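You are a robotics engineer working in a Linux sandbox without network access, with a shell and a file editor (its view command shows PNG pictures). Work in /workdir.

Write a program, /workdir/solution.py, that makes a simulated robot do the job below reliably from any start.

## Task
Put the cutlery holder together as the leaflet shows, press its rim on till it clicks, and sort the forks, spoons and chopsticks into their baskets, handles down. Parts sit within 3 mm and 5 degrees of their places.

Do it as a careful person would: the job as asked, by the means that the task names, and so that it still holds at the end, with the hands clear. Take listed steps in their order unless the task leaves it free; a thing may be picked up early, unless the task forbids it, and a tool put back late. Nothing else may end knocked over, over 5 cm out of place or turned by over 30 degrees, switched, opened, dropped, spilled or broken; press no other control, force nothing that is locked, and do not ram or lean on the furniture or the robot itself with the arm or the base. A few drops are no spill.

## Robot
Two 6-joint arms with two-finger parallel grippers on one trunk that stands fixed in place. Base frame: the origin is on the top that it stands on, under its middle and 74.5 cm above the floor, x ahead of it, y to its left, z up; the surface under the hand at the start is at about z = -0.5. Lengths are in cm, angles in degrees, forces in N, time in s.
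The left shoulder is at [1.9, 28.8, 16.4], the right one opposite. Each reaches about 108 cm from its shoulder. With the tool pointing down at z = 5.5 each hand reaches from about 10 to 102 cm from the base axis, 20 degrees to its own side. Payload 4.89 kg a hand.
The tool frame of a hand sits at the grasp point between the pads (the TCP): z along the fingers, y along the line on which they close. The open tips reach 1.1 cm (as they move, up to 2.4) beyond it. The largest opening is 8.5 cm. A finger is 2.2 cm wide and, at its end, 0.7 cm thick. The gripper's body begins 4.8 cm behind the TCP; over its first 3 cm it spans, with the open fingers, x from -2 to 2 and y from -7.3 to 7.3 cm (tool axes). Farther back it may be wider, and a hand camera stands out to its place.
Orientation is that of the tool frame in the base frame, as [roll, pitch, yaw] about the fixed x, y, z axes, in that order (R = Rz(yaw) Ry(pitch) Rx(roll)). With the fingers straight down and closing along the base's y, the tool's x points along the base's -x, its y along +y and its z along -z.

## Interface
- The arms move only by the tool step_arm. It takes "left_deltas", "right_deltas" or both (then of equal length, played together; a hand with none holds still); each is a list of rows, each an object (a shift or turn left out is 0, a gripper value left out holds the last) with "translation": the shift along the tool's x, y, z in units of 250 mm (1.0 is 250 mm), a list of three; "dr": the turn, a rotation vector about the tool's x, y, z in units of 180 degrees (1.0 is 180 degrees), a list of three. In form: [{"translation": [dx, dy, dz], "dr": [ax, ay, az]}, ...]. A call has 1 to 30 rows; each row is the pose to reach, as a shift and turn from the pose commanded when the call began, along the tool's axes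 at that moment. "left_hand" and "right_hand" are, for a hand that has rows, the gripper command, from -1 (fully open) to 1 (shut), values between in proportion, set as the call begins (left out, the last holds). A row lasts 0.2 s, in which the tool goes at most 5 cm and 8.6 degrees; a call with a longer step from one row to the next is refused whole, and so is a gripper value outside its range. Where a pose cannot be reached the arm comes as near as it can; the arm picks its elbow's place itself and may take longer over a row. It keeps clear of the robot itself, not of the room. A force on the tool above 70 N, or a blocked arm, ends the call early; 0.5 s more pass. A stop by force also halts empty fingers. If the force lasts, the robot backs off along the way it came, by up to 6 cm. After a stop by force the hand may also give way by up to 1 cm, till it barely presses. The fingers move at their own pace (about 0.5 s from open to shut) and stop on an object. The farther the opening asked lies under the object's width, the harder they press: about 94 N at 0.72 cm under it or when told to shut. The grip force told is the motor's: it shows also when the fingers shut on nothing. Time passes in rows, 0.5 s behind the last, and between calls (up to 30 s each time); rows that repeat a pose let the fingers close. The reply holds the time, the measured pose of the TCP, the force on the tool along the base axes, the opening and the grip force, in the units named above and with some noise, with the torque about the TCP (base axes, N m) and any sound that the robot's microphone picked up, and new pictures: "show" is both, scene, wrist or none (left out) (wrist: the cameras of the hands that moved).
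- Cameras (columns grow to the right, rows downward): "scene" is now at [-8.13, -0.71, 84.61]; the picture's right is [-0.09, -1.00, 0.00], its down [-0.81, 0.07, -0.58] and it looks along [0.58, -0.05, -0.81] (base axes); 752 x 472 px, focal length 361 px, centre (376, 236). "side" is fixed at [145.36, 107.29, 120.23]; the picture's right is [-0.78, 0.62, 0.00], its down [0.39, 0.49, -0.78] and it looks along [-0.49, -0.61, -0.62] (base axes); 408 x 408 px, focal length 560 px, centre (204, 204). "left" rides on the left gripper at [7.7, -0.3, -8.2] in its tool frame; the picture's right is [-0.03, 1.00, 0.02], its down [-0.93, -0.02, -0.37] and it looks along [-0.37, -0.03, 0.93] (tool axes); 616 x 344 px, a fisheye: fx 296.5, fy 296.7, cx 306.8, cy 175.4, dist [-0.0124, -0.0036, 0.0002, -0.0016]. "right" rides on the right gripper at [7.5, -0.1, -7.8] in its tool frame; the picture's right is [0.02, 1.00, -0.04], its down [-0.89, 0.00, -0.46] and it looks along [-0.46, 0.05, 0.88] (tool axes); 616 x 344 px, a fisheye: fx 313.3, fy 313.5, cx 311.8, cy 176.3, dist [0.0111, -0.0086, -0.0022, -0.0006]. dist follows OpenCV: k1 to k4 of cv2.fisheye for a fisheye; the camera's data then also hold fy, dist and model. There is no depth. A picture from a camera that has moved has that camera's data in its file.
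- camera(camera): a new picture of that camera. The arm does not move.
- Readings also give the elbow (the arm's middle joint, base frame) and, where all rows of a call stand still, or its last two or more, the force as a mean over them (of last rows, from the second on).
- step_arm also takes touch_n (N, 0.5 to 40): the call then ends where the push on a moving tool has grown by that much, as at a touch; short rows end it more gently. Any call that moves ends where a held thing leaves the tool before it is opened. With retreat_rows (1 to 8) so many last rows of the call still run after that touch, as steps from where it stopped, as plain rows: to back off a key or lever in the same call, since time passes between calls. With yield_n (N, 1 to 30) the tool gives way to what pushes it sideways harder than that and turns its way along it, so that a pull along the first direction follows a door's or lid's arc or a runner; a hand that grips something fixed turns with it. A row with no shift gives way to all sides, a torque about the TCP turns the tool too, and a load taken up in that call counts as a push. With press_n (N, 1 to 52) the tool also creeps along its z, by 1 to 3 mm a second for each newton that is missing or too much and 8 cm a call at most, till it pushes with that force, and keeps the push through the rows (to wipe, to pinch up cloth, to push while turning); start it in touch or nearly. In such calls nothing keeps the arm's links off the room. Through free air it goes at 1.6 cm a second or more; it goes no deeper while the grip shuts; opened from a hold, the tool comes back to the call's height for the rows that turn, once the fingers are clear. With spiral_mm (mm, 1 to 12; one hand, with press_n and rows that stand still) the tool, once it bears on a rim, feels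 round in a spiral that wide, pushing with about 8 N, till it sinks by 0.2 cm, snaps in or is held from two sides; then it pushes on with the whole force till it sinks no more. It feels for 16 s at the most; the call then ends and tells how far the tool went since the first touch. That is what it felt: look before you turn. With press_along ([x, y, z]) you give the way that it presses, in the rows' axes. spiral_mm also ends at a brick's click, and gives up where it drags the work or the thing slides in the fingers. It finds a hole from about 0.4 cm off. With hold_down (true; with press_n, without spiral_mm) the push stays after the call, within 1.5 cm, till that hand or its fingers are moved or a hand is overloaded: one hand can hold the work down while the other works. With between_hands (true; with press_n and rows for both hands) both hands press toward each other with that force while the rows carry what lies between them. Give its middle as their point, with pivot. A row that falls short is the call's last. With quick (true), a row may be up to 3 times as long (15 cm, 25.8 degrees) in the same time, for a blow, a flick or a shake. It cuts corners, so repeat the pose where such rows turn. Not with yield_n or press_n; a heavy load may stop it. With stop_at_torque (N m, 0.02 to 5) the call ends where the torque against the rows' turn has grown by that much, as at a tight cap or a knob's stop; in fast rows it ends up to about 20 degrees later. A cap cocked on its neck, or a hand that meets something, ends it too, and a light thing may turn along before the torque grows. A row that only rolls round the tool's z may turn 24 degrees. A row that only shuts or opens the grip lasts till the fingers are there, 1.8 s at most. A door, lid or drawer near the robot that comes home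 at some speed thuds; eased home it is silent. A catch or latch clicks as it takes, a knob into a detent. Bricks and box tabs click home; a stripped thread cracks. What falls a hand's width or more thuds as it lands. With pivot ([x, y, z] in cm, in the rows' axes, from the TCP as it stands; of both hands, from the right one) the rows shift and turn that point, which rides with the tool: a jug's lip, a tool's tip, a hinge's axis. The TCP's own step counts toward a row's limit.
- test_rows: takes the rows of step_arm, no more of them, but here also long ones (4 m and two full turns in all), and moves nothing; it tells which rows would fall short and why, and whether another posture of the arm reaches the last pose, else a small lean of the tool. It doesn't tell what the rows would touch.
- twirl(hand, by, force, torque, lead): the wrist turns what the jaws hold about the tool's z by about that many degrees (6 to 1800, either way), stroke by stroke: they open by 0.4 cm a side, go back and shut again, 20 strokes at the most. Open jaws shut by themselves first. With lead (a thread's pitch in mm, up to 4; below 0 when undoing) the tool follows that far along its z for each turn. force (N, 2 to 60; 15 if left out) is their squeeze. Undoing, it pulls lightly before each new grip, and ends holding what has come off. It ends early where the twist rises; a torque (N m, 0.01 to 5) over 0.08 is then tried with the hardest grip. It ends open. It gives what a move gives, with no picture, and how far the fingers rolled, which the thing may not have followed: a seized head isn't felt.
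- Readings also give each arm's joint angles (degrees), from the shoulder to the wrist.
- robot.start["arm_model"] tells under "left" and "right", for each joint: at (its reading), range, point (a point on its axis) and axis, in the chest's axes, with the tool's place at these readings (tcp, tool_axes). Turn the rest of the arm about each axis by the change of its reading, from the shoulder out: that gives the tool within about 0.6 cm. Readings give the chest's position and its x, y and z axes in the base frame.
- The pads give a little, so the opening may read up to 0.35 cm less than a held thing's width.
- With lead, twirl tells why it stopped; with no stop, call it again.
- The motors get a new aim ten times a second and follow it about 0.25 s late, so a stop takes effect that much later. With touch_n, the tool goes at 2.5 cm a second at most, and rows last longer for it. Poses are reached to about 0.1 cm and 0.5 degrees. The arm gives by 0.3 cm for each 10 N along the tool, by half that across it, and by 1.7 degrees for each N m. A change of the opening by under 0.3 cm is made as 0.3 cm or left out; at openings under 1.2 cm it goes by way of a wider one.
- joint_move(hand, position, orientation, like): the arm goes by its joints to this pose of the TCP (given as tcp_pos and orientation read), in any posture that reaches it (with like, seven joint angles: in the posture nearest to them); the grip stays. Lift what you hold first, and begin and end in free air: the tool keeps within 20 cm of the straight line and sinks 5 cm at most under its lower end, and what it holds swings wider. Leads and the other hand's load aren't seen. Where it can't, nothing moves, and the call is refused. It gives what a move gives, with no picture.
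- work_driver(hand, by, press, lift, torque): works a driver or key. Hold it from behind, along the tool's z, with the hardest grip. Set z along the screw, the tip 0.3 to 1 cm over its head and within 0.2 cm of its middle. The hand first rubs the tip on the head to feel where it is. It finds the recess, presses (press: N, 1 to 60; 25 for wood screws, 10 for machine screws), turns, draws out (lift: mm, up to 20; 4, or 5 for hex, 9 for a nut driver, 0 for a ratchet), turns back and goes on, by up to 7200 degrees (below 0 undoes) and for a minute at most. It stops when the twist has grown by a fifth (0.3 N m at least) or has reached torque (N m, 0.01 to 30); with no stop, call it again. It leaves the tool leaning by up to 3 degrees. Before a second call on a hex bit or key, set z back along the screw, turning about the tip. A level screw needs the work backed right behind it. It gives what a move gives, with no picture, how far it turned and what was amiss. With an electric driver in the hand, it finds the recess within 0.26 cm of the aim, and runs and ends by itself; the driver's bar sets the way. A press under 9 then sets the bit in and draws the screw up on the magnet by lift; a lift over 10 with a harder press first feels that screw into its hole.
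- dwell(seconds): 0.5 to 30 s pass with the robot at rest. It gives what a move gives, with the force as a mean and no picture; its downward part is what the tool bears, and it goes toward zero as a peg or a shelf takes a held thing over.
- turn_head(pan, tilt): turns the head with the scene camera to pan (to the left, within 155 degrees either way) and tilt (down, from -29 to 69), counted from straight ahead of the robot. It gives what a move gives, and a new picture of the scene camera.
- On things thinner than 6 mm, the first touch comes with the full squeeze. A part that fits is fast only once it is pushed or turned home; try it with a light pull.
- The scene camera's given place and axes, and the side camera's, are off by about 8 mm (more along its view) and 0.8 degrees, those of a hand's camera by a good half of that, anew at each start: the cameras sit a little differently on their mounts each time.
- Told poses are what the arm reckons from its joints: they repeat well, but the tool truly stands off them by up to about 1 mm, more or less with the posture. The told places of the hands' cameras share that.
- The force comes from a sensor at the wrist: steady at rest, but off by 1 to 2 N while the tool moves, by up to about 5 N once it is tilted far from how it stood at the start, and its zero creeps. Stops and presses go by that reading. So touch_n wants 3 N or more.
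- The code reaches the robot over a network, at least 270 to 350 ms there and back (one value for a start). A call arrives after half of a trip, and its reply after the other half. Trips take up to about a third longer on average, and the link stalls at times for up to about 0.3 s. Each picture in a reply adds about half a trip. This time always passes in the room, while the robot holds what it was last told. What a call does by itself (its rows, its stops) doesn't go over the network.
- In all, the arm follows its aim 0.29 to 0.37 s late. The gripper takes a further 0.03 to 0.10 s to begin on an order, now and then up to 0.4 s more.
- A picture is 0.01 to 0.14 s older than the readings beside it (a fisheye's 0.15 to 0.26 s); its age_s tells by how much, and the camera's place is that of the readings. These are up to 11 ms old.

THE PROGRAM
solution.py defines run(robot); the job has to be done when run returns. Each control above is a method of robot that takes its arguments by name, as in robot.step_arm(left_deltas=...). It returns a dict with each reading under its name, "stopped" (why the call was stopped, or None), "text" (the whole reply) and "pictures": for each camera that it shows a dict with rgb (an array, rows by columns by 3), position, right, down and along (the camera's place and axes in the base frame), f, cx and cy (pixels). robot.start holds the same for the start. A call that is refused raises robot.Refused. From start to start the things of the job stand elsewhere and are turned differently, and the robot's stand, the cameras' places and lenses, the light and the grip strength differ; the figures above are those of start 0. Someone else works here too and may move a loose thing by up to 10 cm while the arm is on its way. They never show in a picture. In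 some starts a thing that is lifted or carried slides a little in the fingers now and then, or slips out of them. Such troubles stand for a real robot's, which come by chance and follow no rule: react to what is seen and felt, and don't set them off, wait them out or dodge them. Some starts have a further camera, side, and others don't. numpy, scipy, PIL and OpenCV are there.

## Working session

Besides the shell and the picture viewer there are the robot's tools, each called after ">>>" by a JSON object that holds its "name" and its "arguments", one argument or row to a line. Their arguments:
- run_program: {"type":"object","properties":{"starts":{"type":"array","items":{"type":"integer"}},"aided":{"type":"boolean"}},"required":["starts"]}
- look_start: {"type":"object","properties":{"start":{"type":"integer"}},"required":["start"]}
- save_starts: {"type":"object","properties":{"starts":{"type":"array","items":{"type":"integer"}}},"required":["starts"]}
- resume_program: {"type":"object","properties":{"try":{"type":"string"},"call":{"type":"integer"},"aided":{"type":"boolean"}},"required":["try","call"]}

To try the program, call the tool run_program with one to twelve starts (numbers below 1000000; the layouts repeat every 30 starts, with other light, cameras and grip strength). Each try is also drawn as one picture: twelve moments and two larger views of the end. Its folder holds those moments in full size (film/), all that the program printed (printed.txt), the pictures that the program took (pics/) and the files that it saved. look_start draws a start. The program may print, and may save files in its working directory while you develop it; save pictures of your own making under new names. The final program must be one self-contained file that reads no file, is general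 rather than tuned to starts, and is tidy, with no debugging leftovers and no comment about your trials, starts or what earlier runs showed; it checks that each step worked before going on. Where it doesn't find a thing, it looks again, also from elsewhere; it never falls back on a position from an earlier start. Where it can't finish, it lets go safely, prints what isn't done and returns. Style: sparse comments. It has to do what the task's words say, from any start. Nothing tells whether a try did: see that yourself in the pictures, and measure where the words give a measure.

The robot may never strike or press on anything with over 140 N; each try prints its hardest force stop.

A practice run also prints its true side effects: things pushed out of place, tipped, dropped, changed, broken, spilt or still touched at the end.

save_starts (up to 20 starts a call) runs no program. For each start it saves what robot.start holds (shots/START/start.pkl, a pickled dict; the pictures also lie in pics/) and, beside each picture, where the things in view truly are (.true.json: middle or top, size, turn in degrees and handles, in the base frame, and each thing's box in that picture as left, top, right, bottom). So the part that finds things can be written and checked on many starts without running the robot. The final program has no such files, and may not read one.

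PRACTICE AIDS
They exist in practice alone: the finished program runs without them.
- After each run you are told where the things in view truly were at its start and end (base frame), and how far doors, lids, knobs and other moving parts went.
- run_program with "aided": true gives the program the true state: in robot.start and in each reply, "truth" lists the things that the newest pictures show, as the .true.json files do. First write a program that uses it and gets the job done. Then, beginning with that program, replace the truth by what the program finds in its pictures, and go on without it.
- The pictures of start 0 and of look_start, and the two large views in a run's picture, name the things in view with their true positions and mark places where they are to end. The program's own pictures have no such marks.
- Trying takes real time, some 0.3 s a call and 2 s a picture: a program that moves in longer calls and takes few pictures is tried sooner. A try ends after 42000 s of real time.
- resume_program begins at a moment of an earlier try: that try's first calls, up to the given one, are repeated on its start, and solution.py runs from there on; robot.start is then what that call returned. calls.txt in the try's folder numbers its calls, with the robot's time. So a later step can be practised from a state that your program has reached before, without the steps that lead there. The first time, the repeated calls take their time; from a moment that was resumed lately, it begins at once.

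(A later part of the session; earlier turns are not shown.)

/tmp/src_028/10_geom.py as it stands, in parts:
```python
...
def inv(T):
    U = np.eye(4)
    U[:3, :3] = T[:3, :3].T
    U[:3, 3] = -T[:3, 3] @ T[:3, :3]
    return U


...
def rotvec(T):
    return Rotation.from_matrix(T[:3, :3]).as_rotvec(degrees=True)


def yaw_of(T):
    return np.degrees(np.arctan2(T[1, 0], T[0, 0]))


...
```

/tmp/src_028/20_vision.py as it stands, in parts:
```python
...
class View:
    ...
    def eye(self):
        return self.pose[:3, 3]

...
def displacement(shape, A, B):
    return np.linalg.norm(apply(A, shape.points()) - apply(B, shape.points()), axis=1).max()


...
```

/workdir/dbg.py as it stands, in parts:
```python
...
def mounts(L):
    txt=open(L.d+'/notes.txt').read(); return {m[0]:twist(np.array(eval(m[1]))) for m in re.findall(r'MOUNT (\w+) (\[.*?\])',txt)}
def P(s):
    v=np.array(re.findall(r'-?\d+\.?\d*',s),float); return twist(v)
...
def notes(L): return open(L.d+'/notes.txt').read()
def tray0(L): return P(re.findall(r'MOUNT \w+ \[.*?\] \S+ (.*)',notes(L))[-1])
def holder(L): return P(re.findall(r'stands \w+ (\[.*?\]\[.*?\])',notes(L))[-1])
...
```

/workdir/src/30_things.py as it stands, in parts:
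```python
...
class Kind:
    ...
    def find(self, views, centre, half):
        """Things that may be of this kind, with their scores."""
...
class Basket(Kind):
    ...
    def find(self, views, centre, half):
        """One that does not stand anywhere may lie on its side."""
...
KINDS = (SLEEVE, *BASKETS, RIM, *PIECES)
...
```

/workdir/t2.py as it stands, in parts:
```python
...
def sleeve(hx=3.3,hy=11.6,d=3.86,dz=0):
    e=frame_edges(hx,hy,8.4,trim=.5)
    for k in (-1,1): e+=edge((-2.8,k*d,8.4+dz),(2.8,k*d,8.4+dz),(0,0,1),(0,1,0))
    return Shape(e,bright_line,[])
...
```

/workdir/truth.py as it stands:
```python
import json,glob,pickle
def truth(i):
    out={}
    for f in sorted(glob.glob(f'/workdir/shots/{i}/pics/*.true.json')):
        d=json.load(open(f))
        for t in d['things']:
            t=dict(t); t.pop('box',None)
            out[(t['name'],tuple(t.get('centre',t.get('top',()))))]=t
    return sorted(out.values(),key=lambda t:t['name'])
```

```bash
cd /workdir && cat src/30_things.py
```

```text
# ---------------------------------------------------------------- things

MAT = 0.8
TRAY_FLOOR, TRAY_WALL = 0.6, 1.5
SLEEVE_HEIGHT, BASKET_HEIGHT, TAB_HEIGHT, RIM_HEIGHT = 8.4, 8.3, 10.4, 1.3
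HOLDER_HEIGHT, SLOT_FLOOR = 9.7, 0.4
PITCH = 7.72
WINDOW = (2.875, 3.45)
SLOT_X, SLOT_Y = 1.45, 1.8
SEATS = [shift(0, y, TRAY_FLOOR) for y in (-PITCH, 0, PITCH)]
RIM_SEAT = shift(z=HOLDER_HEIGHT - RIM_HEIGHT)
SLOTS = [(x, y) for x in (-SLOT_X, SLOT_X) for y in (-SLOT_Y, SLOT_Y)]
BASKET_CORE = Box((-2.6, -3.2, 0.5), (2.6, 3.2, BASKET_HEIGHT - 0.1))
HUES = 1.5 * np.eye(3) - 0.5


def not_wood(rgb):
    return -((rgb[..., 0] - rgb[..., 2]) / rgb.sum(-1)).clip(-0.08, 0.3) * 4


def saturation(rgb):
    return (np.ptp(rgb, axis=-1) / (rgb.max(-1) + 10) / 0.45).clip(0, 1)


SHEET = shift(z=0.3) @ turn(y=-30)
SHEET_HALF, SHEET_HEIGHT = 21.0, 29.7


def sheet_edges(step):
    up, slant = (0, 0, 1), SHEET[:3, 2]
    low, high = (apply(SHEET, [[0, -SHEET_HALF, h], [0, SHEET_HALF, h]]) for h in (0, SHEET_HEIGHT))
    return (edge(*low, up, -slant, 3) + edge(*high, up, slant, 3)
            + edge(low[0], high[0], up, (0, -1, 0), step) + edge(low[1], high[1], up, (0, 1, 0), step))


LEAFLET = Shape(sheet_edges(2), pale_on_dark,
                [Box((-0.4, -SHEET_HALF, 0), (0, SHEET_HALF, SHEET_HEIGHT), SHEET), 
                 Box((0, -14, 0), (2, 14, 22), shift(-18.5) @ turn(y=9))])
LEAFLET_FOOT = Box((-19.5, -SHEET_HALF, 0), (0, SHEET_HALF, 3))
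LEAFLET_FROM_ABOVE = Shape(sheet_edges(6) + frame_edges(9.75, SHEET_HALF, 0.3, at=(-9.75, 0)), any_step, [],
                           hiding=[Box((-0.4, 0.5 - SHEET_HALF, 0.5), (-0.2, SHEET_HALF - 0.5, SHEET_HEIGHT - 0.5), SHEET)])


def rim_edges():
    pieces = frame_edges(3.81, 12.1, RIM_HEIGHT, trim=1) + frame_edges(3.81, 12.1, 0, -1, trim=1)
    for y in (-PITCH, 0, PITCH):
        pieces += frame_edges(*WINDOW, RIM_HEIGHT, 1, -1, (0, y), 0.5) + frame_edges(*WINDOW, 0.8, -1, -1, (0, y), 0.5)
    return pieces


def sleeve_edges():
    pieces = frame_edges(3.27, 11.63, SLEEVE_HEIGHT, trim=0.5)
    for y in (-PITCH / 2, PITCH / 2):
        pieces += edge((-2.8, y, SLEEVE_HEIGHT - 0.3), (2.8, y, SLEEVE_HEIGHT - 0.3), (0, 0, 1), (0, 1, 0))
    return pieces


def basket_shape(funnel):
    pieces = frame_edges(3, 3.6, BASKET_HEIGHT) + post_edges(3, 3.6, 0.5, BASKET_HEIGHT) + frame_edges(2.9, 3.5, 0.15, -1, trim=0.4)
    pieces += frame_edges(0.2, 2.15, TAB_HEIGHT, trim=0.05) + post_edges(0.2, 2.15, BASKET_HEIGHT, TAB_HEIGHT)
    for slot in SLOTS:
        pieces += frame_edges(*funnel, BASKET_HEIGHT, 1, -1, slot)
    tab = Box((-0.2, -2.15, BASKET_HEIGHT), (0.2, 2.15, TAB_HEIGHT))
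    return Shape(pieces, any_step, [Box((-3, -3.6, 0), (3, 3.6, BASKET_HEIGHT)), tab], hiding=[tab, BASKET_CORE])


def ladder(outer, window):
    """The footprint of a frame with three windows."""
    return lambda x, y: (abs(x) < outer[0]) & (abs(y) < outer[1]) & (
        (abs(x) > window[0]) | (np.minimum(abs(y), abs(abs(y) - PITCH)) > window[1]))


def standing_out(feature, size, most):
    """The feature as far as it stands out from its surroundings in thin strokes."""
    return lambda rgb: cv2.morphologyEx(feature(rgb), cv2.MORPH_TOPHAT, np.ones((size, size))).clip(0, most) / most


def sleeve_stencil(level, yaws):
    return Stencil(ladder((3.55, 11.9), (3.0, 3.55)), level + SLEEVE_HEIGHT, standing_out(steeliness, 5, 0.4), yaws)


class Thing:
    def __init__(self, name, shape, pose, kind=None, placed=False):
        self.name, self.shape, self.pose, self.kind, self.placed = name, shape, pose, kind, placed

    @property
    def place(self):
        return self.pose[:3, 3]

    @property
    def middle(self):
        return apply(self.pose, self.shape.points()).mean(0)

    def on_either_face(self, fit):
        """Tries a way of fitting with each face up, and keeps the face that fits clearly better."""
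        fits = {self.shape: fit(self.shape)}
        if fits[self.shape][1] < 0.8:
            fits.update({face: fit(face) for face in self.kind.faces if face is not self.shape})
        self.shape = max(fits, key=lambda face: max(fits[face][1], 0.45) + 0.06 * (face is self.shape))
        return fits[self.shape]


class Kind:
    """A sort of loose thing, and how to find it."""
    slack, head_start, convincing = LEVEL, 0.0, 0.56
    second_thoughts = [shift(x, y) for x in (-0.6, 0, 0.6) for y in (-0.6, 0, 0.6)]

    def __init__(self, name, shape, stencil, count=1):
        self.name, self.shape, self.stencil, self.count = name, shape, stencil, count
        self.faces, self.seated_shape = [shape], shape.on_any_ground()

    def variants(self, guess):
        return [guess]

    def fit(self, shape, views, pose, reaches=(8, 5, 3, 2)):
        return refine(shape, views, pose, self.slack, reaches)

    def refit(self, shape, views, pose):
        """The best fit near a pose that is about right."""
        fits = [self.fit(shape, views, pose, reaches) for reaches in ((4, 3, 2), (8, 5, 3, 2), (14, 9, 5, 3, 2))]
        if best_fit(fits)[1] < 0.75:
            fits += [self.fit(shape, views, pose @ change, (6, 4, 3, 2)) for change in self.second_thoughts]
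        return best_fit(fits, self.head_start)

    def sits_at(self, views, pose):
        slack = (0.1, 0.1, 0.05, 0.2, 0.2, 0.5)
        score = max(refine(self.seated_shape, views, pose, slack, reaches)[1] for reaches in ((3, 2), (5, 3, 2)))
        note('sits', self.name, '%.2f' % score)
        return score > 0.57

    def find(self, views, centre, half):
        """Things that may be of this kind, with their scores."""
        for guess, score in self.stencil.guesses(views, centre, half, 2 * self.count + 6):
            if score > 0.03:
                near = nearest_views(views, self.shape, guess)
                pose, score = best_fit(self.fit(self.shape, near, T) for T in self.variants(guess))
                thing = Thing(self.name, self.shape, pose, self)
                if 0.4 < score < 0.65:
                    thing.pose, score = thing.on_either_face(lambda face: self.refit(face, near, pose))
                yield thing, score


class Frame(Kind):
    """The sleeve or the rim. It rests level, unless it has fallen partly onto something."""

    def fit(self, shape, views, pose, reaches=(8, 5, 3, 2)):
        fits = [super().fit(shape, views, pose, reaches)]
        for lift in (0.3, 1.2) if fits[0][1] < 0.65 else ():
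            aslant, score = refine(shape, views, pose @ shift(z=lift), (3, 3, 1, 6, 12, 10), (10, 6, 4, 3, 2))
            if abs(apply(aslant - pose, shape.points())[:, 2]).max() > 0.6:
                fits.append((aslant, score - 0.1))
        return best_fit(fits, 0.1)


class Basket(Kind):
    slack, convincing = (3, 3, 0.7, 15, 15, 20), 0.52

    def __init__(self, name, channel, funnel):
        def top(x, y):
            return (abs(x) < 3) & (abs(y) < 3.6) & ((abs(abs(x) - SLOT_X) > funnel[0]) | (abs(abs(y) - SLOT_Y) > funnel[1]))

        def colour(rgb):
            return (rgb @ self.hue / (cv2.dilate(rgb[..., channel], np.ones((9, 9))) + 10)).clip(0) * 3

        super().__init__(name, basket_shape(funnel), Stencil(top, BASKET_HEIGHT - 0.3, colour, range(-90, 90, 10)))
        self.channel, self.hue = channel, HUES[channel]
        self.blob = Stencil(lambda x, y: np.hypot(x, y) < 4.5, 3.5, colour, [0], 3, 0.4)
        self.seated_shape.edges = self.shape.edges[(abs(self.shape.edges[:, 0, :2]) < (2.9, 3.5)).all(1)]

    def variants(self, guess):
        leans = ((0, 0), (9, 0), (-9, 0), (0, 9), (0, -9))
        return [guess @ twist([0, 0, BASKET_HEIGHT, x, y, 0]) @ flat(0, 0, -BASKET_HEIGHT, yaw) for yaw in (0, 90) for x, y in leans]

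    def fit(self, shape, views, pose, reaches=(8, 5, 3, 2)):
        pose, score = refine(shape, views, pose, self.slack if tilt_of(pose) < 45 else (1.5, 1.5, 3, 12, 12, 3), reaches)
        return pose, score * self.has_colour(views, pose)

    def refit(self, shape, views, pose):
        fits = [super().refit(shape, views, pose)]
        if tilt_of(pose) > 45:
            fits.append(super().refit(shape, views, pose @ shift(z=BASKET_HEIGHT) @ turn(x=180)))
        return max(fits, key=lambda fit: (hits_of(shape, views, fit[0])[0] - 0.4).sum())

    def find(self, views, centre, half):
        """One that does not stand anywhere may lie on its side."""
        found = list(super().find(views, centre, half))
        for guess, _ in self.blob.guesses(views, centre, half, 3) if best_fit(found)[1] < 0.65 else []:
            near = nearest_views(views, self.shape, guess)
            lying = [guess @ flat(0, 0, height, yaw) @ turn(y=90) @ flat(0, 0, -BASKET_HEIGHT / 2, roll)
                     for height, roll in ((3, 0), (3.6, 90)) for yaw in range(0, 360, 20)]
            pose, score = self.refit(self.shape, near, best_fit(self.fit(self.shape, near, T, (14, 9, 5, 3, 2)) for T in lying)[0])
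            if score > 0.6:
                found.append((Thing(self.name, self.shape, pose, self), score))
        return found

    def tint(self, rgb):
        return tone(rgb) @ self.hue

    def has_colour(self, views, pose):
        spots = apply(pose, BASKET_CORE.grid(0.6))
        spots = spots[np.argsort(spots[:, 2])[-120:]]
        rgb = np.concatenate([np.zeros((1, 3))] + [view.sample(view.project(spots))[view.sees(spots)] for view in views])
        tints = np.percentile(tone(rgb) @ HUES, 60, axis=0)
        return tints.argmax() == self.channel and tints.max() > 0.15

    def sits_at(self, views, pose):
        return super().sits_at(views, pose) and self.has_colour(views, pose)

    def is_filled(self, view, pose, slot):
        """Whether something that is not of the basket's colour rises from this slot."""
        image, channels = cv2.GaussianBlur(view.rgb, (0, 0), 0.8), [self.channel, int(self.channel == 0)]
        top, mouth = (view.sample(view.project(apply(pose @ shift(z=BASKET_HEIGHT), points)), image)[..., channels].T
                      for points in (level_grid(2.5, 3, 0.5), level_grid(0.4, 0.7, 0.1) + (*slot, 0.7)))
        foreign = (mouth[1] - mouth[0] * np.median(top[1] / (top[0] + 1))) / (mouth[0] + 0.1 * np.percentile(top[0], 75) + 3)
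        note('filled', '%.2f' % np.percentile(foreign, 92))
        return np.percentile(foreign, 92) > 0.12


class Stage(Kind):
    """The holder as far as it is built: the baskets in it and its uppermost frame."""
    head_start = 0.06
    second_thoughts = [shift(x, y) for x in (-0.9, 0, 0.9) for y in (-0.9, 0, 0.9)]

    def __init__(self, baskets, frames=(), stencil=None):
        members = [*frames, *((basket.seated_shape, seat) for basket, seat in zip(baskets, SEATS))]
        super().__init__("holder", Assembly(members), stencil)


class Holder(Stage):
    """All parts together. The two edges of a bar of the rim look alike, so the colours beside them count too."""
    convincing = 0.6

    def __init__(self, baskets, rim):
        def windows(x, y):
            return (abs(x) < WINDOW[0]) & (np.minimum(abs(y), abs(abs(y) - PITCH)) < WINDOW[1])

        super().__init__(baskets, [(rim.seated_shape, RIM_SEAT)], Stencil(windows, HOLDER_HEIGHT - 0.3, saturation, range(-24, 25)))
        sills = np.array([frame_edges(*WINDOW, HOLDER_HEIGHT, 1, -1, seat[:2, 3], 0.4) for seat in SEATS])
        middle, inward = sills[:, :, :2].mean(2), sills[:, :, 3]
        self.probes = np.array([middle - 0.35 * inward, middle + 0.35 * inward, middle + 0.35 * inward - (0, 0, 0.8)])
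        self.baskets, self.sides = baskets, inward @ (1, 2, 0)

    def fit(self, shape, views, pose, reaches=(5, 3, 2)):
        pose, score = super().fit(shape, views, pose, reaches)
        probes, hits, seen = apply(pose, self.probes), np.zeros(self.sides.shape), np.zeros(self.sides.shape)
        for view in views:
            rgb = view.sample(view.project(probes))
            bar, *inside = np.stack([basket.tint(rgb[:, k]) for k, basket in enumerate(self.baskets)], 1)
            shown = view.sees(probes).all(0)
            hits += shown * ((np.maximum(*inside) - abs(bar) - 0.1) / 0.15).clip(0, 1)
            seen += shown
        framing = min((hits[self.sides == k].sum() + 2.4) / (seen[self.sides == k].sum() + 3) for k in np.unique(self.sides))
        return pose, np.sqrt(score * framing)


class Piece(Kind):
    slack = (3, 3, 0.3, 0, 2, 15)
    second_thoughts = [flat(x, 0, z, yaw) for x in (-0.6, 0, 0.6) for z in (-MAT, 0, MAT) for yaw in (0, 180)]

    def __init__(self, name, shape, feature, level, turn_range):
        def outline(x, y):
            return abs(y) < np.interp(x, shape.spine[:, 0], shape.half, 0, 0)

        super().__init__(name, shape, Stencil(outline, level, feature, turn_range, 0.7), 4)
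        if not shape.square:
            self.faces.append(shape.turned_over())
        x, y = (0.3, 0.3) if shape.square else (0.5, 1.2)
        self.seated_shape = Shape([], None, [Box((-x, -y, 0), (x, y, SLOT_FLOOR + np.ptp(shape.spine[:, 0])))])

    def variants(self, guess):
        return [guess @ flat(x, 0, 0, yaw) for x in (-2, -1, 0, 1, 2) for yaw in (0, 180)]


TRAY = Kind("tray", Shape(frame_edges(4.1, 12.4, TRAY_WALL, trim=1) + frame_edges(4.06, 12.4, 0, -1, trim=1), black_on_wood,
                          [Box((-4.1, -12.4, 0), (4.1, 12.4, TRAY_WALL))], outline=True),
            Stencil(lambda x, y: (abs(x) < 4.2) & (abs(y) < 12.4), 1.2, not_wood, range(-24, 25, 2), 1.1, 0.4))
RIM = Frame("rim", Shape(rim_edges(), black_on_wood, [Box((-3.81, -12.1, 0), (3.81, 12.1, RIM_HEIGHT))], outline=True),
            Stencil(ladder((3.85, 12.15), (2.85, 3.4)), 1.0, not_wood, range(-90, 90, 3)))
SLEEVE = Frame("sleeve", Shape(sleeve_edges(), bright_line, [Box((-3.4, -11.7, 0), (3.4, 11.7, SLEEVE_HEIGHT))]),
               sleeve_stencil(0, range(-90, 90, 2)))
GREEN_BASKET = Basket("green basket", 1, (0.88, 0.88))
BLUE_BASKET = Basket("blue basket", 2, (0.97, 1.24))
RED_BASKET = Basket("red basket", 0, (0.97, 1.24))
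CHOPSTICK = Piece("chopstick", Rod([(-10.5, 0.33, 1.05, 0), (10.5, 0.17, 1.05, 0)], None, red_on_plain),
                  standing_out(redness, 7, 0.5), 1.05, range(-90, 90, 2))
SPOON = Piece("spoon", Rod([(-7.87, 0.4, 0.33, 0), (-7.4, 0.62, 0.3, 0), (-6.2, 0.67, 0.38, 0), (-3, 0.56, 0.73, 0),
                            (0, 0.4, 1.12, 0), (2.2, 0.43, 1.09, 0), (3, 1.05, 1.05, 0.4), (4, 1.55, 1.1, 0.85),
                            (5.1, 1.7, 1.12, 1), (6.2, 1.55, 1.17, 0.85), (7.2, 1.02, 1.2, 0.45), (7.83, 0.35, 1.2, 0)],
                           0.1, pale_on_dark), standing_out(paleness, 17, 0.7), 0.9, range(-180, 180, 4))
FORK = Piece("fork", Rod([(-8.25, 0.4, 0.33, 0), (-7.7, 0.64, 0.3, 0), (-6.5, 0.67, 0.37, 0), (-3, 0.56, 0.75, 0),
                          (0, 0.41, 1.11, 0), (1.8, 0.41, 0.91, 0), (3, 1.02, 0.52, 0), (4.2, 1.28, 0.33, 0),
                          (6, 1.2, 0.37, 0), (8.19, 1.02, 1.15, 0)],
                         0.1, pale_on_dark), standing_out(paleness, 17, 0.7), 0.6, range(-180, 180, 4))
BASKETS, PIECES = (GREEN_BASKET, BLUE_BASKET, RED_BASKET), (CHOPSTICK, SPOON, FORK)
KINDS = (SLEEVE, *BASKETS, RIM, *PIECES)
LOOKALIKES = {SPOON: FORK, FORK: SPOON}
BASKET_ROW = Stage(BASKETS)
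STAGES = {kind: Stage(BASKETS[:count], [(SLEEVE.shape, SEATS[1])], sleeve_stencil(TRAY_FLOOR, range(-24, 25, 2)))
          for count, kind in enumerate((SLEEVE, *BASKETS))}
STAGES[RIM] = Holder(BASKETS, RIM)
```

```bash
cd /workdir && cat > /tmp/a.py <<'E'
from dbg import *
from collections import defaultdict
st=defaultdict(list)
for d in sorted(glob.glob('/workdir/runs/02[01348]_*')):
    cur=None; seq=defaultdict(list)
    for l in open(d+'/notes.txt'):
        m=re.search(r'#\d+ load (sleeve|\w+ basket|rim) (\[.*?\]\[.*?\])',l)
        if m: cur=m[1]; p=P(m[2]); seq[cur].append('L(%.1f,%.1f,%.1f;%.1f,%.1f,%.1f)'%(*p[:3,3],*rotvec(p)))
        m=re.search(r'#\d+ seat (\[.*?\]\[.*?\])',l)
        if m: seq[cur].append('%.2f'%P(m[1])[2,3])
    for k,v in seq.items():
        st[k].append((d[-12:],v))
for k,v in st.items():
    bad=[x for x in v if len(x[1])>2]
    print(k,len(v),len(bad))
    for x in bad: print('   ',x[0],' '.join(x[1]))
E
./py /tmp/a.py
```

```text
sleeve 59 21
    020_start120 L(0.0,0.0,0.1;0.8,0.0,0.1) 0.81 0.82 0.11
    020_start122 L(-0.0,0.0,0.1;0.4,0.0,-0.1) 0.44 0.11
    020_start130 L(0.0,0.3,-0.1;1.3,0.0,0.0) 0.56 0.47 -0.03
    020_start131 L(0.0,0.2,-0.0;0.7,0.0,0.1) 0.63 0.69 -0.09
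    020_start132 L(0.0,0.1,0.1;0.1,0.1,0.1) 0.63 0.05
    021_start133 L(-0.0,0.1,0.0;-0.7,0.0,0.2) 0.52 0.51 -0.06
    021_start136 L(-0.0,0.0,0.1;-1.0,0.0,-0.1) 0.45 0.17
    021_start141 L(-0.1,0.1,0.1;-0.6,0.0,0.0) 1.09 0.98 0.11
    023_start157 L(-0.1,0.0,0.2;-0.9,-0.1,0.2) 1.07 0.95 0.24
    023_start165 L(-0.0,-0.2,-0.1;-0.1,-0.1,-0.1) 0.89 0.84 0.06
    024_start171 L(0.0,0.1,0.1;0.0,0.0,0.0) 0.67 0.07
    024_start175 L(0.1,-0.1,0.1;-0.4,0.0,0.0) 0.43 0.02
    024_start177 L(0.0,-0.1,0.0;0.7,0.0,-0.2) 0.47 0.33 -0.01
    024_start178 L(-0.0,0.2,-0.0;0.7,0.0,0.0) 0.60 0.46 -0.06
    024_start179 L(-0.0,0.3,-0.0;0.7,0.0,-0.1) 0.79 0.67 0.55 L(-0.0,-0.1,0.0;-0.3,0.0,0.0) 0.91 0.86 0.01
    024_start189 L(-0.0,0.1,0.0;0.2,0.0,0.0) 0.43 0.17
    028_start180 L(0.0,0.3,-0.1;0.5,0.0,0.0) 0.66 0.65 0.03
    028_start184 L(0.0,-0.1,-0.1;-0.3,0.0,0.0) 0.67 0.62 0.04
    028_start185 L(0.1,0.0,0.0;-0.6,0.1,0.0) 0.67 0.08
    028_start186 L(-0.0,0.1,0.3;2.8,0.0,0.1) 1.06 1.01 0.34 L(-0.0,0.1,-0.1;0.2,0.0,0.0) 1.41 1.41 0.34 L(-0.0,0.0,-0.1;-0.2,0.0,0.0) 1.68 1.69 1.15 L(-0.0,0.3,-0.1;0.8,0.0,0.2) 0.78 0.69 0.02
    028_start190 L(0.1,0.2,0.0;0.6,0.1,0.0) 0.68 0.54 -0.02
green basket 58 1
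    021_start134 L(-0.0,-0.1,-0.1;-0.2,0.0,0.0) 7.69 -0.04
blue basket 58 2
    021_start138 L(-0.0,-0.0,0.0;-0.1,0.0,0.0) -0.18 -0.19
    023_start158 L(0.0,0.0,0.2;0.0,0.0,0.0) -0.26 -0.26
red basket 56 2
    020_start129 L(0.0,-0.6,-0.6;0.4,0.0,0.0) 6.43 6.43 6.21 L(-0.0,-0.1,0.1;-1.0,0.0,0.0) 6.32 6.33 6.31 L(-0.0,-0.1,0.1;-1.0,0.0,0.0) 6.23 6.23 6.10 L(-0.0,0.0,0.0;0.2,0.0,0.0) -0.05
    023_start159 L(0.0,0.2,-0.4;0.9,0.0,0.0) 2.59 2.54 0.11
rim 56 1
    020_start122 L(0.1,0.0,0.0;-0.4,-0.6,-0.2) 0.48 0.48 -0.15
```

```bash
cd /workdir && cat > /tmp/a.py <<'E'
from dbg import *
for d in sorted(glob.glob('/workdir/runs/02[01348]_*')):
    txt=open(d+'/notes.txt').read()
    i=txt.find('PLAN sleeve'); j=txt.find('PLAN green')
    t=txt[i:j]
    seats=[P(m) for m in re.findall(r'seat (\[.*?\]\[.*?\])',t)]
    if not seats: continue
    plan=re.findall(r'PLAN sleeve (\w+) tilt (\S+)',t)[-1]
    take=P(re.findall(r'take \(\w+,sleeve(\[.*?\]\[.*?\])',t)[-1])
    hold=re.findall(r'holder (\[.*?\]\[.*?\]) (\S+)',t)
    tr=[P(m) for m in re.findall(r'MOUNT \w+ \[.*?\] \S+ (.*)',txt)]; last=re.findall(r'MOUNT (\w+)',txt)[-1]
    dd=(inv(tr[-1])@tr[1])
    load=P(re.findall(r'load sleeve (\[.*?\]\[.*?\])',t)[0])
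    h=P(hold[-1][0]) if hold else np.eye(4)
    print(d[-3:],plan[0][0],last[0],'z%.2f'%seats[0][2,3],'first',seats[0][:2,3],'last',seats[-1][:2,3],'cam1-2',dd[:2,3],'holder',h[:2,3],'%.1f'%yaw_of(h),'load',load[:2,3],'%.1f'%rotvec(load)[0])
E
./py /tmp/a.py | sed -e 's/  */ /g' -e 's/\[ /[/g' | sort -k4
```

```text
164 l l z-0.07 first [0.03 -0.05] last [0.03 -0.05] cam1-2 [0.02 -0.08] holder [0. -0.01] 0.1 load [-0.02 -0.13] 0.0
128 l l z0.00 first [0.06 -0.05] last [0.06 -0.05] cam1-2 [-0.02 -0.01] holder [0.04 -0.07] -0.3 load [0.02 -0.09] -0.7
143 l l z0.01 first [-0.05 0.03] last [-0.05 0.03] cam1-2 [-0.02 -0.06] holder [0.07 -0.01] 0.3 load [0.04 0.09] -0.2
206 r r z0.03 first [-0. 0.02] last [-0. 0.02] cam1-2 [-0.11 0.16] holder [0.07 -0.02] 0.1 load [0.01 -0.07] 0.5
168 l l z0.03 first [-0.02 0.01] last [-0.02 0.01] cam1-2 [0.01 0. ] holder [-0.04 -0.04] 0.0 load [-0.03 0.03] -0.3
187 l l z0.03 first [-0.04 0.01] last [-0.04 0.01] cam1-2 [-0.09 -0.13] holder [0.01 -0.04] 0.3 load [-0. 0.07] -0.2
163 l l z0.03 first [0. 0.07] last [0. 0.07] cam1-2 [-0.01 -0.08] holder [-0.01 -0.04] 0.2 load [-0.05 0.06] -0.3
139 r l z0.03 first [0.01 0.02] last [0.01 0.02] cam1-2 [-0.01 -0.02] holder [-0. 0.] 0.2 load [-0. -0.1] 0.0
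137 r r z0.03 first [0.04 0.04] last [0.04 0.04] cam1-2 [0. -0.03] holder [-0.07 0.08] 0.0 load [-0.02 -0.21] -0.3
142 r l z0.04 first [-0.04 0.04] last [-0.04 0.04] cam1-2 [-0.02 -0.03] holder [-0.08 0.05] 0.0 load [-0.04 -0.09] 0.4
182 r r z0.04 first [-0.07 -0.01] last [-0.07 -0.01] cam1-2 [-0.04 0.03] holder [-0.03 -0. ] 0.5 load [0.09 -0.06] 0.6
167 r r z0.04 first [0.01 -0.01] last [0.01 -0.01] cam1-2 [0.09 -0.02] holder [-0.07 0.05] -0.1 load [-0.04 -0.21] -0.2
162 l l z0.04 first [0.03 -0. ] last [0.03 -0. ] cam1-2 [-0.05 0.04] holder [-0.03 -0.03] -0.1 load [-0.03 0.07] -0.2
181 r r z0.04 first [0.07 0.1 ] last [0.07 0.1 ] cam1-2 [0.01 -0.07] holder [0.04 0.06] 0.0 load [0.03 -0.12] -0.3
129 l r z0.05 first [-0.02 0.04] last [-0.02 0.04] cam1-2 [0.05 0.11] holder [-0.02 0.05] -0.1 load [0.03 0.07] -0.3
170 r l z0.05 first [0. 0.01] last [0. 0.01] cam1-2 [0.02 0.04] holder [0.01 -0.02] 0.1 load [0.01 -0.16] 0.2
160 l l z0.05 first [0.01 -0.01] last [0.01 -0.01] cam1-2 [0.1 0.04] holder [0. -0.12] 0.0 load [-0. 0.06] -0.3
144 r l z0.05 first [0.01 -0.03] last [0.01 -0.03] cam1-2 [0.01 0.02] holder [-0.01 -0.03] -0.4 load [0.03 -0.15] 0.2
188 l l z0.05 first [0.01 -0.04] last [0.01 -0.04] cam1-2 [-0.17 0.05] holder [-0. -0.05] -0.2 load [0.04 0.17] 0.5
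200 r l z0.05 first [0.05 0.08] last [0.05 0.08] cam1-2 [0.05 0.01] holder [0.04 0.04] -0.2 load [-0.01 0.05] 0.1
172 r l z0.06 first [-0.03 0.03] last [-0.03 0.03] cam1-2 [0.03 0.12] holder [-0.02 0.03] -0.5 load [-0.02 -0.07] 0.2
169 r l z0.06 first [-0.07 0.05] last [-0.07 0.05] cam1-2 [0.03 -0.06] holder [-0.04 0. ] -0.3 load [0.01 -0.17] -0.1
183 l l z0.06 first [0.02 0.04] last [0.02 0.04] cam1-2 [-0.02 0.01] holder [0.02 0.02] -0.1 load [0.03 0. ] 0.0
158 l l z0.06 first [0.03 0.02] last [0.03 0.02] cam1-2 [-0.01 0.07] holder [0.02 -0.08] 0.3 load [-0.05 0.04] -0.6
176 r r z0.06 first [0.08 0.03] last [0.08 0.03] cam1-2 [-0. 0.01] holder [0.05 0.02] 0.1 load [0.01 -0.13] -0.3
135 r l z0.07 first [-0.01 0.07] last [-0.01 0.07] cam1-2 [0.05 0.02] holder [-0.02 0.09] -0.2 load [-0.02 -0.01] -0.2
166 l r z0.07 first [0.02 -0. ] last [0.02 -0. ] cam1-2 [-0.11 -0. ] holder [-0.02 -0.03] 0.1 load [0.01 0.04] -0.4
174 r l z0.07 first [0.02 0. ] last [0.02 0. ] cam1-2 [-0.03 0.01] holder [-0.06 0.07] -0.1 load [0. -0.03] 0.8
138 l l z0.08 first [-0.03 -0. ] last [-0.03 -0. ] cam1-2 [-0.05 0.04] holder [0.01 0. ] 0.4 load [0.03 0.12] 0.0
124 r r z0.08 first [-0.04 0.02] last [-0.04 0.02] cam1-2 [0.06 -0.03] holder [0.04 0.01] -0.2 load [0. -0.03] 0.3
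173 l l z0.08 first [-0.08 -0.04] last [-0.08 -0.04] cam1-2 [-0.06 -0.12] holder [-0.06 -0.04] 0.0 load [0. 0.18] 0.5
127 l l z0.09 first [-0.01 0.07] last [-0.01 0.07] cam1-2 [0.05 0.01] holder [0.03 0.01] 0.0 load [0.01 0.13] 0.2
121 r r z0.09 first [-0.02 0.03] last [-0.02 0.03] cam1-2 [0.05 -0. ] holder [-0.09 0.06] 0.0 load [-0.01 -0.18] 0.2
125 l r z0.09 first [0. -0.05] last [0. -0.05] cam1-2 [-0.03 0.01] holder [-0. -0.09] 0.1 load [-0.02 0.14] 0.1
123 l l z0.10 first [-0.01 0.01] last [-0.01 0.01] cam1-2 [-0.07 -0.02] holder [0. -0.03] 0.1 load [0.1 0.01] 0.1
134 l l z0.10 first [-0.05 0.02] last [-0.05 0.02] cam1-2 [-0.09 0.05] holder [-0.06 -0. ] 0.1 load [-0. 0.12] -0.1
159 l r z0.10 first [-0.06 0.03] last [-0.06 0.03] cam1-2 [-0.05 0.07] holder [-0.05 0.02] -0.1 load [0.06 0.06] 0.0
140 r l z0.11 first [0.04 0.02] last [0.04 0.02] cam1-2 [0. -0.06] holder [0.06 0.09] 0.2 load [-0.04 -0.09] -0.1
189 l r z0.43 first [0.01 0.05] last [0.04 0.08] cam1-2 [-0.06 -0.08] holder [-0.03 -0. ] 0.3 load [-0.02 0.07] 0.2
175 l l z0.43 first [0.04 -0.03] last [0.03 -0.01] cam1-2 [-0.18 -0.04] holder [0.06 -0.1 ] 0.0 load [0.05 -0.08] -0.4
122 r r z0.44 first [-0.01 -0.02] last [0.02 -0.01] cam1-2 [0.04 0.06] holder [0. -0.] 0.3 load [-0. 0.01] 0.4
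136 l r z0.45 first [0.03 0.04] last [0.06 -0.06] cam1-2 [-0.04 0.02] holder [0.06 -0.21] -0.1 load [-0. 0.03] -1.0
177 r l z0.47 first [-0.07 0.01] last [0.25 0.02] cam1-2 [0. 0.04] holder [0.31 0.01] -0.3 load [0.01 -0.05] 0.7
133 l l z0.52 first [0.02 0.03] last [-0.23 0.37] cam1-2 [-0.09 0.02] holder [-0.26 0.25] 0.1 load [-0.01 0.08] -0.7
130 l l z0.56 first [-0.04 0.03] last [0.06 -0.21] cam1-2 [-0.03 -0.07] holder [0.08 -0.39] -2.1 load [0.01 0.28] 1.3
178 l l z0.60 first [0.04 -0. ] last [-0.21 0.42] cam1-2 [0.01 -0.02] holder [-0.21 0.07] 0.1 load [-0.01 0.24] 0.7
131 l r z0.63 first [-0.02 0.05] last [-0.37 0.41] cam1-2 [0.01 0.01] holder [-0.33 -0.02] -0.4 load [0.02 0.24] 0.7
132 l l z0.63 first [-0.04 -0.03] last [-0.04 -0.07] cam1-2 [0.01 0.03] holder [0.03 -0.07] 0.2 load [0.03 0.09] 0.1
180 l r z0.66 first [-0.04 0.11] last [0.05 0.24] cam1-2 [-0.02 0.03] holder [-0.01 -0.02] 0.1 load [0.02 0.26] 0.5
171 l l z0.67 first [-0.01 -0.04] last [-0.02 -0.01] cam1-2 [0. 0.] holder [-0.02 -0.05] -0.4 load [0.03 0.14] 0.0
185 l r z0.67 first [0.04 -0.06] last [0.01 -0.07] cam1-2 [-0.01 -0.03] holder [0.03 -0.06] 0.1 load [0.06 0.02] -0.6
184 r r z0.67 first [0.04 0.08] last [0.02 -0.09] cam1-2 [-0.04 -0.06] holder [0.03 -0.09] 0.0 load [0.04 -0.14] -0.3
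190 l l z0.68 first [0.08 -0.02] last [-0.21 0.36] cam1-2 [-0.01 -0.01] holder [-0.09 0.16] -3.9 load [0.05 0.17] 0.6
179 l r z0.79 first [0.01 -0.04] last [-0.32 0.56] cam1-2 [-0.03 0.03] holder [-0.33 0.22] -0.1 load [-0. 0.28] 0.7
120 r r z0.81 first [-0.09 0.04] last [0.05 -0.2 ] cam1-2 [0. 0.01] holder [-0. -0.01] -0.5 load [0.03 0.01] 0.8
165 r l z0.89 first [-0.01 0.03] last [0.02 -0.15] cam1-2 [0.08 0.04] holder [-0.06 0.1 ] -0.2 load [-0. -0.25] -0.1
186 l l z1.06 first [0.02 -0.11] last [-0.14 0.08] cam1-2 [-0.1 0.08] holder [-0.13 -0.27] -0.1 load [-0.03 0.14] 2.8
157 l l z1.07 first [0.11 0.01] last [0.11 0. ] cam1-2 [0.06 -0.03] holder [0.15 -0.11] -3.0 load [-0.07 0.03] -0.9
141 l l z1.09 first [-0.06 -0. ] last [-0.05 0.13] cam1-2 [-0.09 0.03] holder [0.03 0. ] -0.2 load [-0.06 0.11] -0.6
```

```bash
cd /workdir && cat > /tmp/a.py <<'E'
from dbg import *
K={k.name:k for k in KINDS}
out={}
for d in sorted(glob.glob('/workdir/runs/02[01348]_*')):
    txt=open(d+'/notes.txt').read()
    for name,p,s in re.findall(r'load (sleeve|\w+ basket|rim) (\[.*?\]\[.*?\]).*\n(?:.*TEXT.*\n)*.*seat (\[.*?\]\[.*?\])',txt):
        out.setdefault(name.split()[-1],[]).append((round(displacement(K[name].shape,np.eye(4),P(p)),2),round(P(s)[2,3],1)))
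for k,v in out.items(): print(k,' '.join('%.2f%s'%(a,'' if abs(b)<0.3 else '!%.1f'%b) for a,b in sorted(v)))
E
./py /tmp/a.py; cat src/10_geom.py | sed -n 1,115p
```

```text
sleeve 0.08 0.09 0.09 0.10!0.4 0.12 0.12!0.9 0.13 0.13 0.13!0.6 0.14 0.14 0.14 0.14 0.14 0.14!1.4 0.16 0.16 0.16 0.16 0.16 0.16!0.4 0.16!1.7 0.17 0.17 0.17 0.17!0.7 0.18 0.18 0.19!0.4 0.20 0.20 0.20 0.20!0.7 0.21 0.21 0.21!0.7 0.22 0.22 0.22 0.22 0.23 0.23 0.23 0.23 0.23!0.7 0.24 0.24 0.25 0.25!0.5 0.25!0.5 0.26 0.27!0.9 0.28!0.8 0.29!1.1 0.30!0.6 0.30!0.7 0.31!0.6 0.34!0.8 0.35!0.4 0.36!0.8 0.43!0.6 0.45!1.1 0.93!1.1
basket 0.03 0.03 0.03 0.04 0.04 0.04 0.04 0.04 0.04 0.04 0.04 0.04 0.04 0.04 0.05 0.05 0.05 0.05 0.05 0.05 0.05 0.05 0.05 0.05 0.06 0.06 0.06 0.06 0.06 0.06 0.06 0.06 0.06 0.06 0.06 0.06 0.06 0.06 0.06 0.06 0.06 0.06 0.06 0.06 0.06 0.06 0.07 0.07 0.07 0.07 0.07 0.07 0.07 0.07 0.07 0.07 0.07 0.07 0.07 0.07 0.07 0.08 0.08 0.08 0.08 0.08 0.08 0.08 0.08 0.08 0.08 0.08 0.08 0.09 0.09 0.09 0.09 0.09 0.09 0.09 0.09 0.09 0.09 0.09 0.09 0.09 0.09 0.09 0.10 0.10 0.10 0.10 0.10 0.10 0.10 0.10 0.10 0.10 0.10 0.11 0.11 0.11 0.11 0.11 0.11 0.11 0.11 0.11 0.11 0.11 0.11 0.11 0.11!7.7 0.12 0.12 0.12 0.12 0.12 0.12 0.12 0.12 0.12 0.13 0.13 0.13 0.13 0.13 0.13 0.13 0.14 0.14 0.14 0.14 0.14 0.14 0.14 0.14 0.14 0.14 0.14 0.15 0.15 0.15 0.15 0.16!-0.3 0.16 0.16 0.16 0.17 0.17 0.17 0.18 0.18!6.3 0.19 0.19!6.2 0.20 0.20 0.20 0.21 0.22 0.22 0.28 0.29 0.34 0.36 0.37 0.46 0.47 0.49 0.52!2.6 0.62 0.62 0.71 0.95!6.4 1.08
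rim 0.08 0.09 0.12 0.12 0.13 0.14 0.15 0.15 0.15 0.15!0.5 0.16 0.16 0.16 0.18 0.18 0.18 0.18 0.19 0.20 0.20 0.20 0.20 0.20 0.20 0.20 0.20 0.21 0.22 0.22 0.22 0.22 0.23 0.23 0.23 0.23 0.24 0.24 0.25 0.26 0.27 0.27 0.27 0.28 0.28 0.29 0.29 0.30 0.31 0.32 0.33 0.33!0.3 0.35 0.35 0.39 0.41 0.64
"""Assembles the cutlery holder as its leaflet shows and sorts the cutlery into it.

Lengths are in cm, angles in degrees, forces in N. Poses are 4x4 matrices.
"""
import copy
from functools import partial

import cv2
import numpy as np
from scipy.optimize import least_squares
from scipy.spatial.distance import cdist
from scipy.spatial.transform import Rotation


# ---------------------------------------------------------------- geometry

def shift(x=0.0, y=0.0, z=0.0):
    T = np.eye(4)
    T[:3, 3] = x, y, z
    return T


def turn(x=0.0, y=0.0, z=0.0):
    T = np.eye(4)
    T[:3, :3] = cv2.Rodrigues(np.radians([x, y, z], dtype=float))[0]
    return T


def twist(v):
    T = turn(*v[3:])
    T[:3, 3] = v[:3]
    return T


def flat(x, y, z, yaw):
    return twist([x, y, z, 0, 0, yaw])


def inv(T):
    U = np.eye(4)
    U[:3, :3] = T[:3, :3].T
    U[:3, 3] = -T[:3, 3] @ T[:3, :3]
    return U


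def apply(T, P):
    return np.asarray(P, float) @ T[:3, :3].T + T[:3, 3]


def unit(v):
    v = np.asarray(v, float)
    return v / (np.linalg.norm(v, axis=-1, keepdims=True) + 1e-12)


def rotvec(T):
    return Rotation.from_matrix(T[:3, :3]).as_rotvec(degrees=True)


def yaw_of(T):
    return np.degrees(np.arctan2(T[1, 0], T[0, 0]))


def tilt_of(T):
    return np.degrees(np.arccos(np.clip(T[2, 2], -1, 1)))


def gap(A, B):
    """Distance and angle between two poses."""
    D = inv(A) @ B
    return np.linalg.norm(D[:3, 3]), np.linalg.norm(rotvec(D))


def blend(A, B, share):
    D = inv(A) @ B
    return A @ twist(share * np.r_[D[:3, 3], rotvec(D)])


def line(A, B):
    distance, angle = gap(A, B)
    return np.array([blend(A, B, share) for share in np.linspace(0, 1, int(max(distance, angle / 3)) + 2)])


class Box:
    def __init__(self, low, high, pose=np.eye(4)):
        self.low, self.high, self.pose = np.array(low, float), np.array(high, float), pose

    def at(self, T):
        return Box(self.low, self.high, T @ self.pose)

    def grid(self, spacing=4.5):
        cuts = [np.linspace(a, b, int((b - a) / spacing) + 2) for a, b in zip(self.low, self.high)]
        return apply(self.pose, np.stack(np.meshgrid(*cuts), -1).reshape(-1, 3))


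class Boxes:
    """Many boxes, tested against many points at once."""

    def __init__(self, boxes):
        self.boxes = boxes
        self.back = np.array([shift(*-(box.low + box.high) / 2) @ inv(box.pose) for box in boxes]).reshape(-1, 4, 4)
        self.half = np.array([(box.high - box.low) / 2 for box in boxes]).reshape(-1, 3, 1)

    def local(self, P):
        return self.back[:, :3, :3] @ P.reshape(-1, 3).T + self.back[:, :3, 3:]

    def distances(self, P):
        d = abs(self.local(P)) - self.half
        return (np.linalg.norm(np.maximum(d, 0), axis=1) + np.minimum(d.max(1), 0)).reshape(-1, *P.shape[:-1])

    def hide(self, eye, P):
        eye = self.local(eye)
        d = self.local(P) - eye + 1e-9
        middle, spread = -eye / d, self.half / abs(d)
        enter, leave = (middle - spread).max(1), (middle + spread).min(1)
        return ((enter < leave) & (leave > 0) & (enter < 0.99)).any(0).reshape(P.shape[:-1])
```

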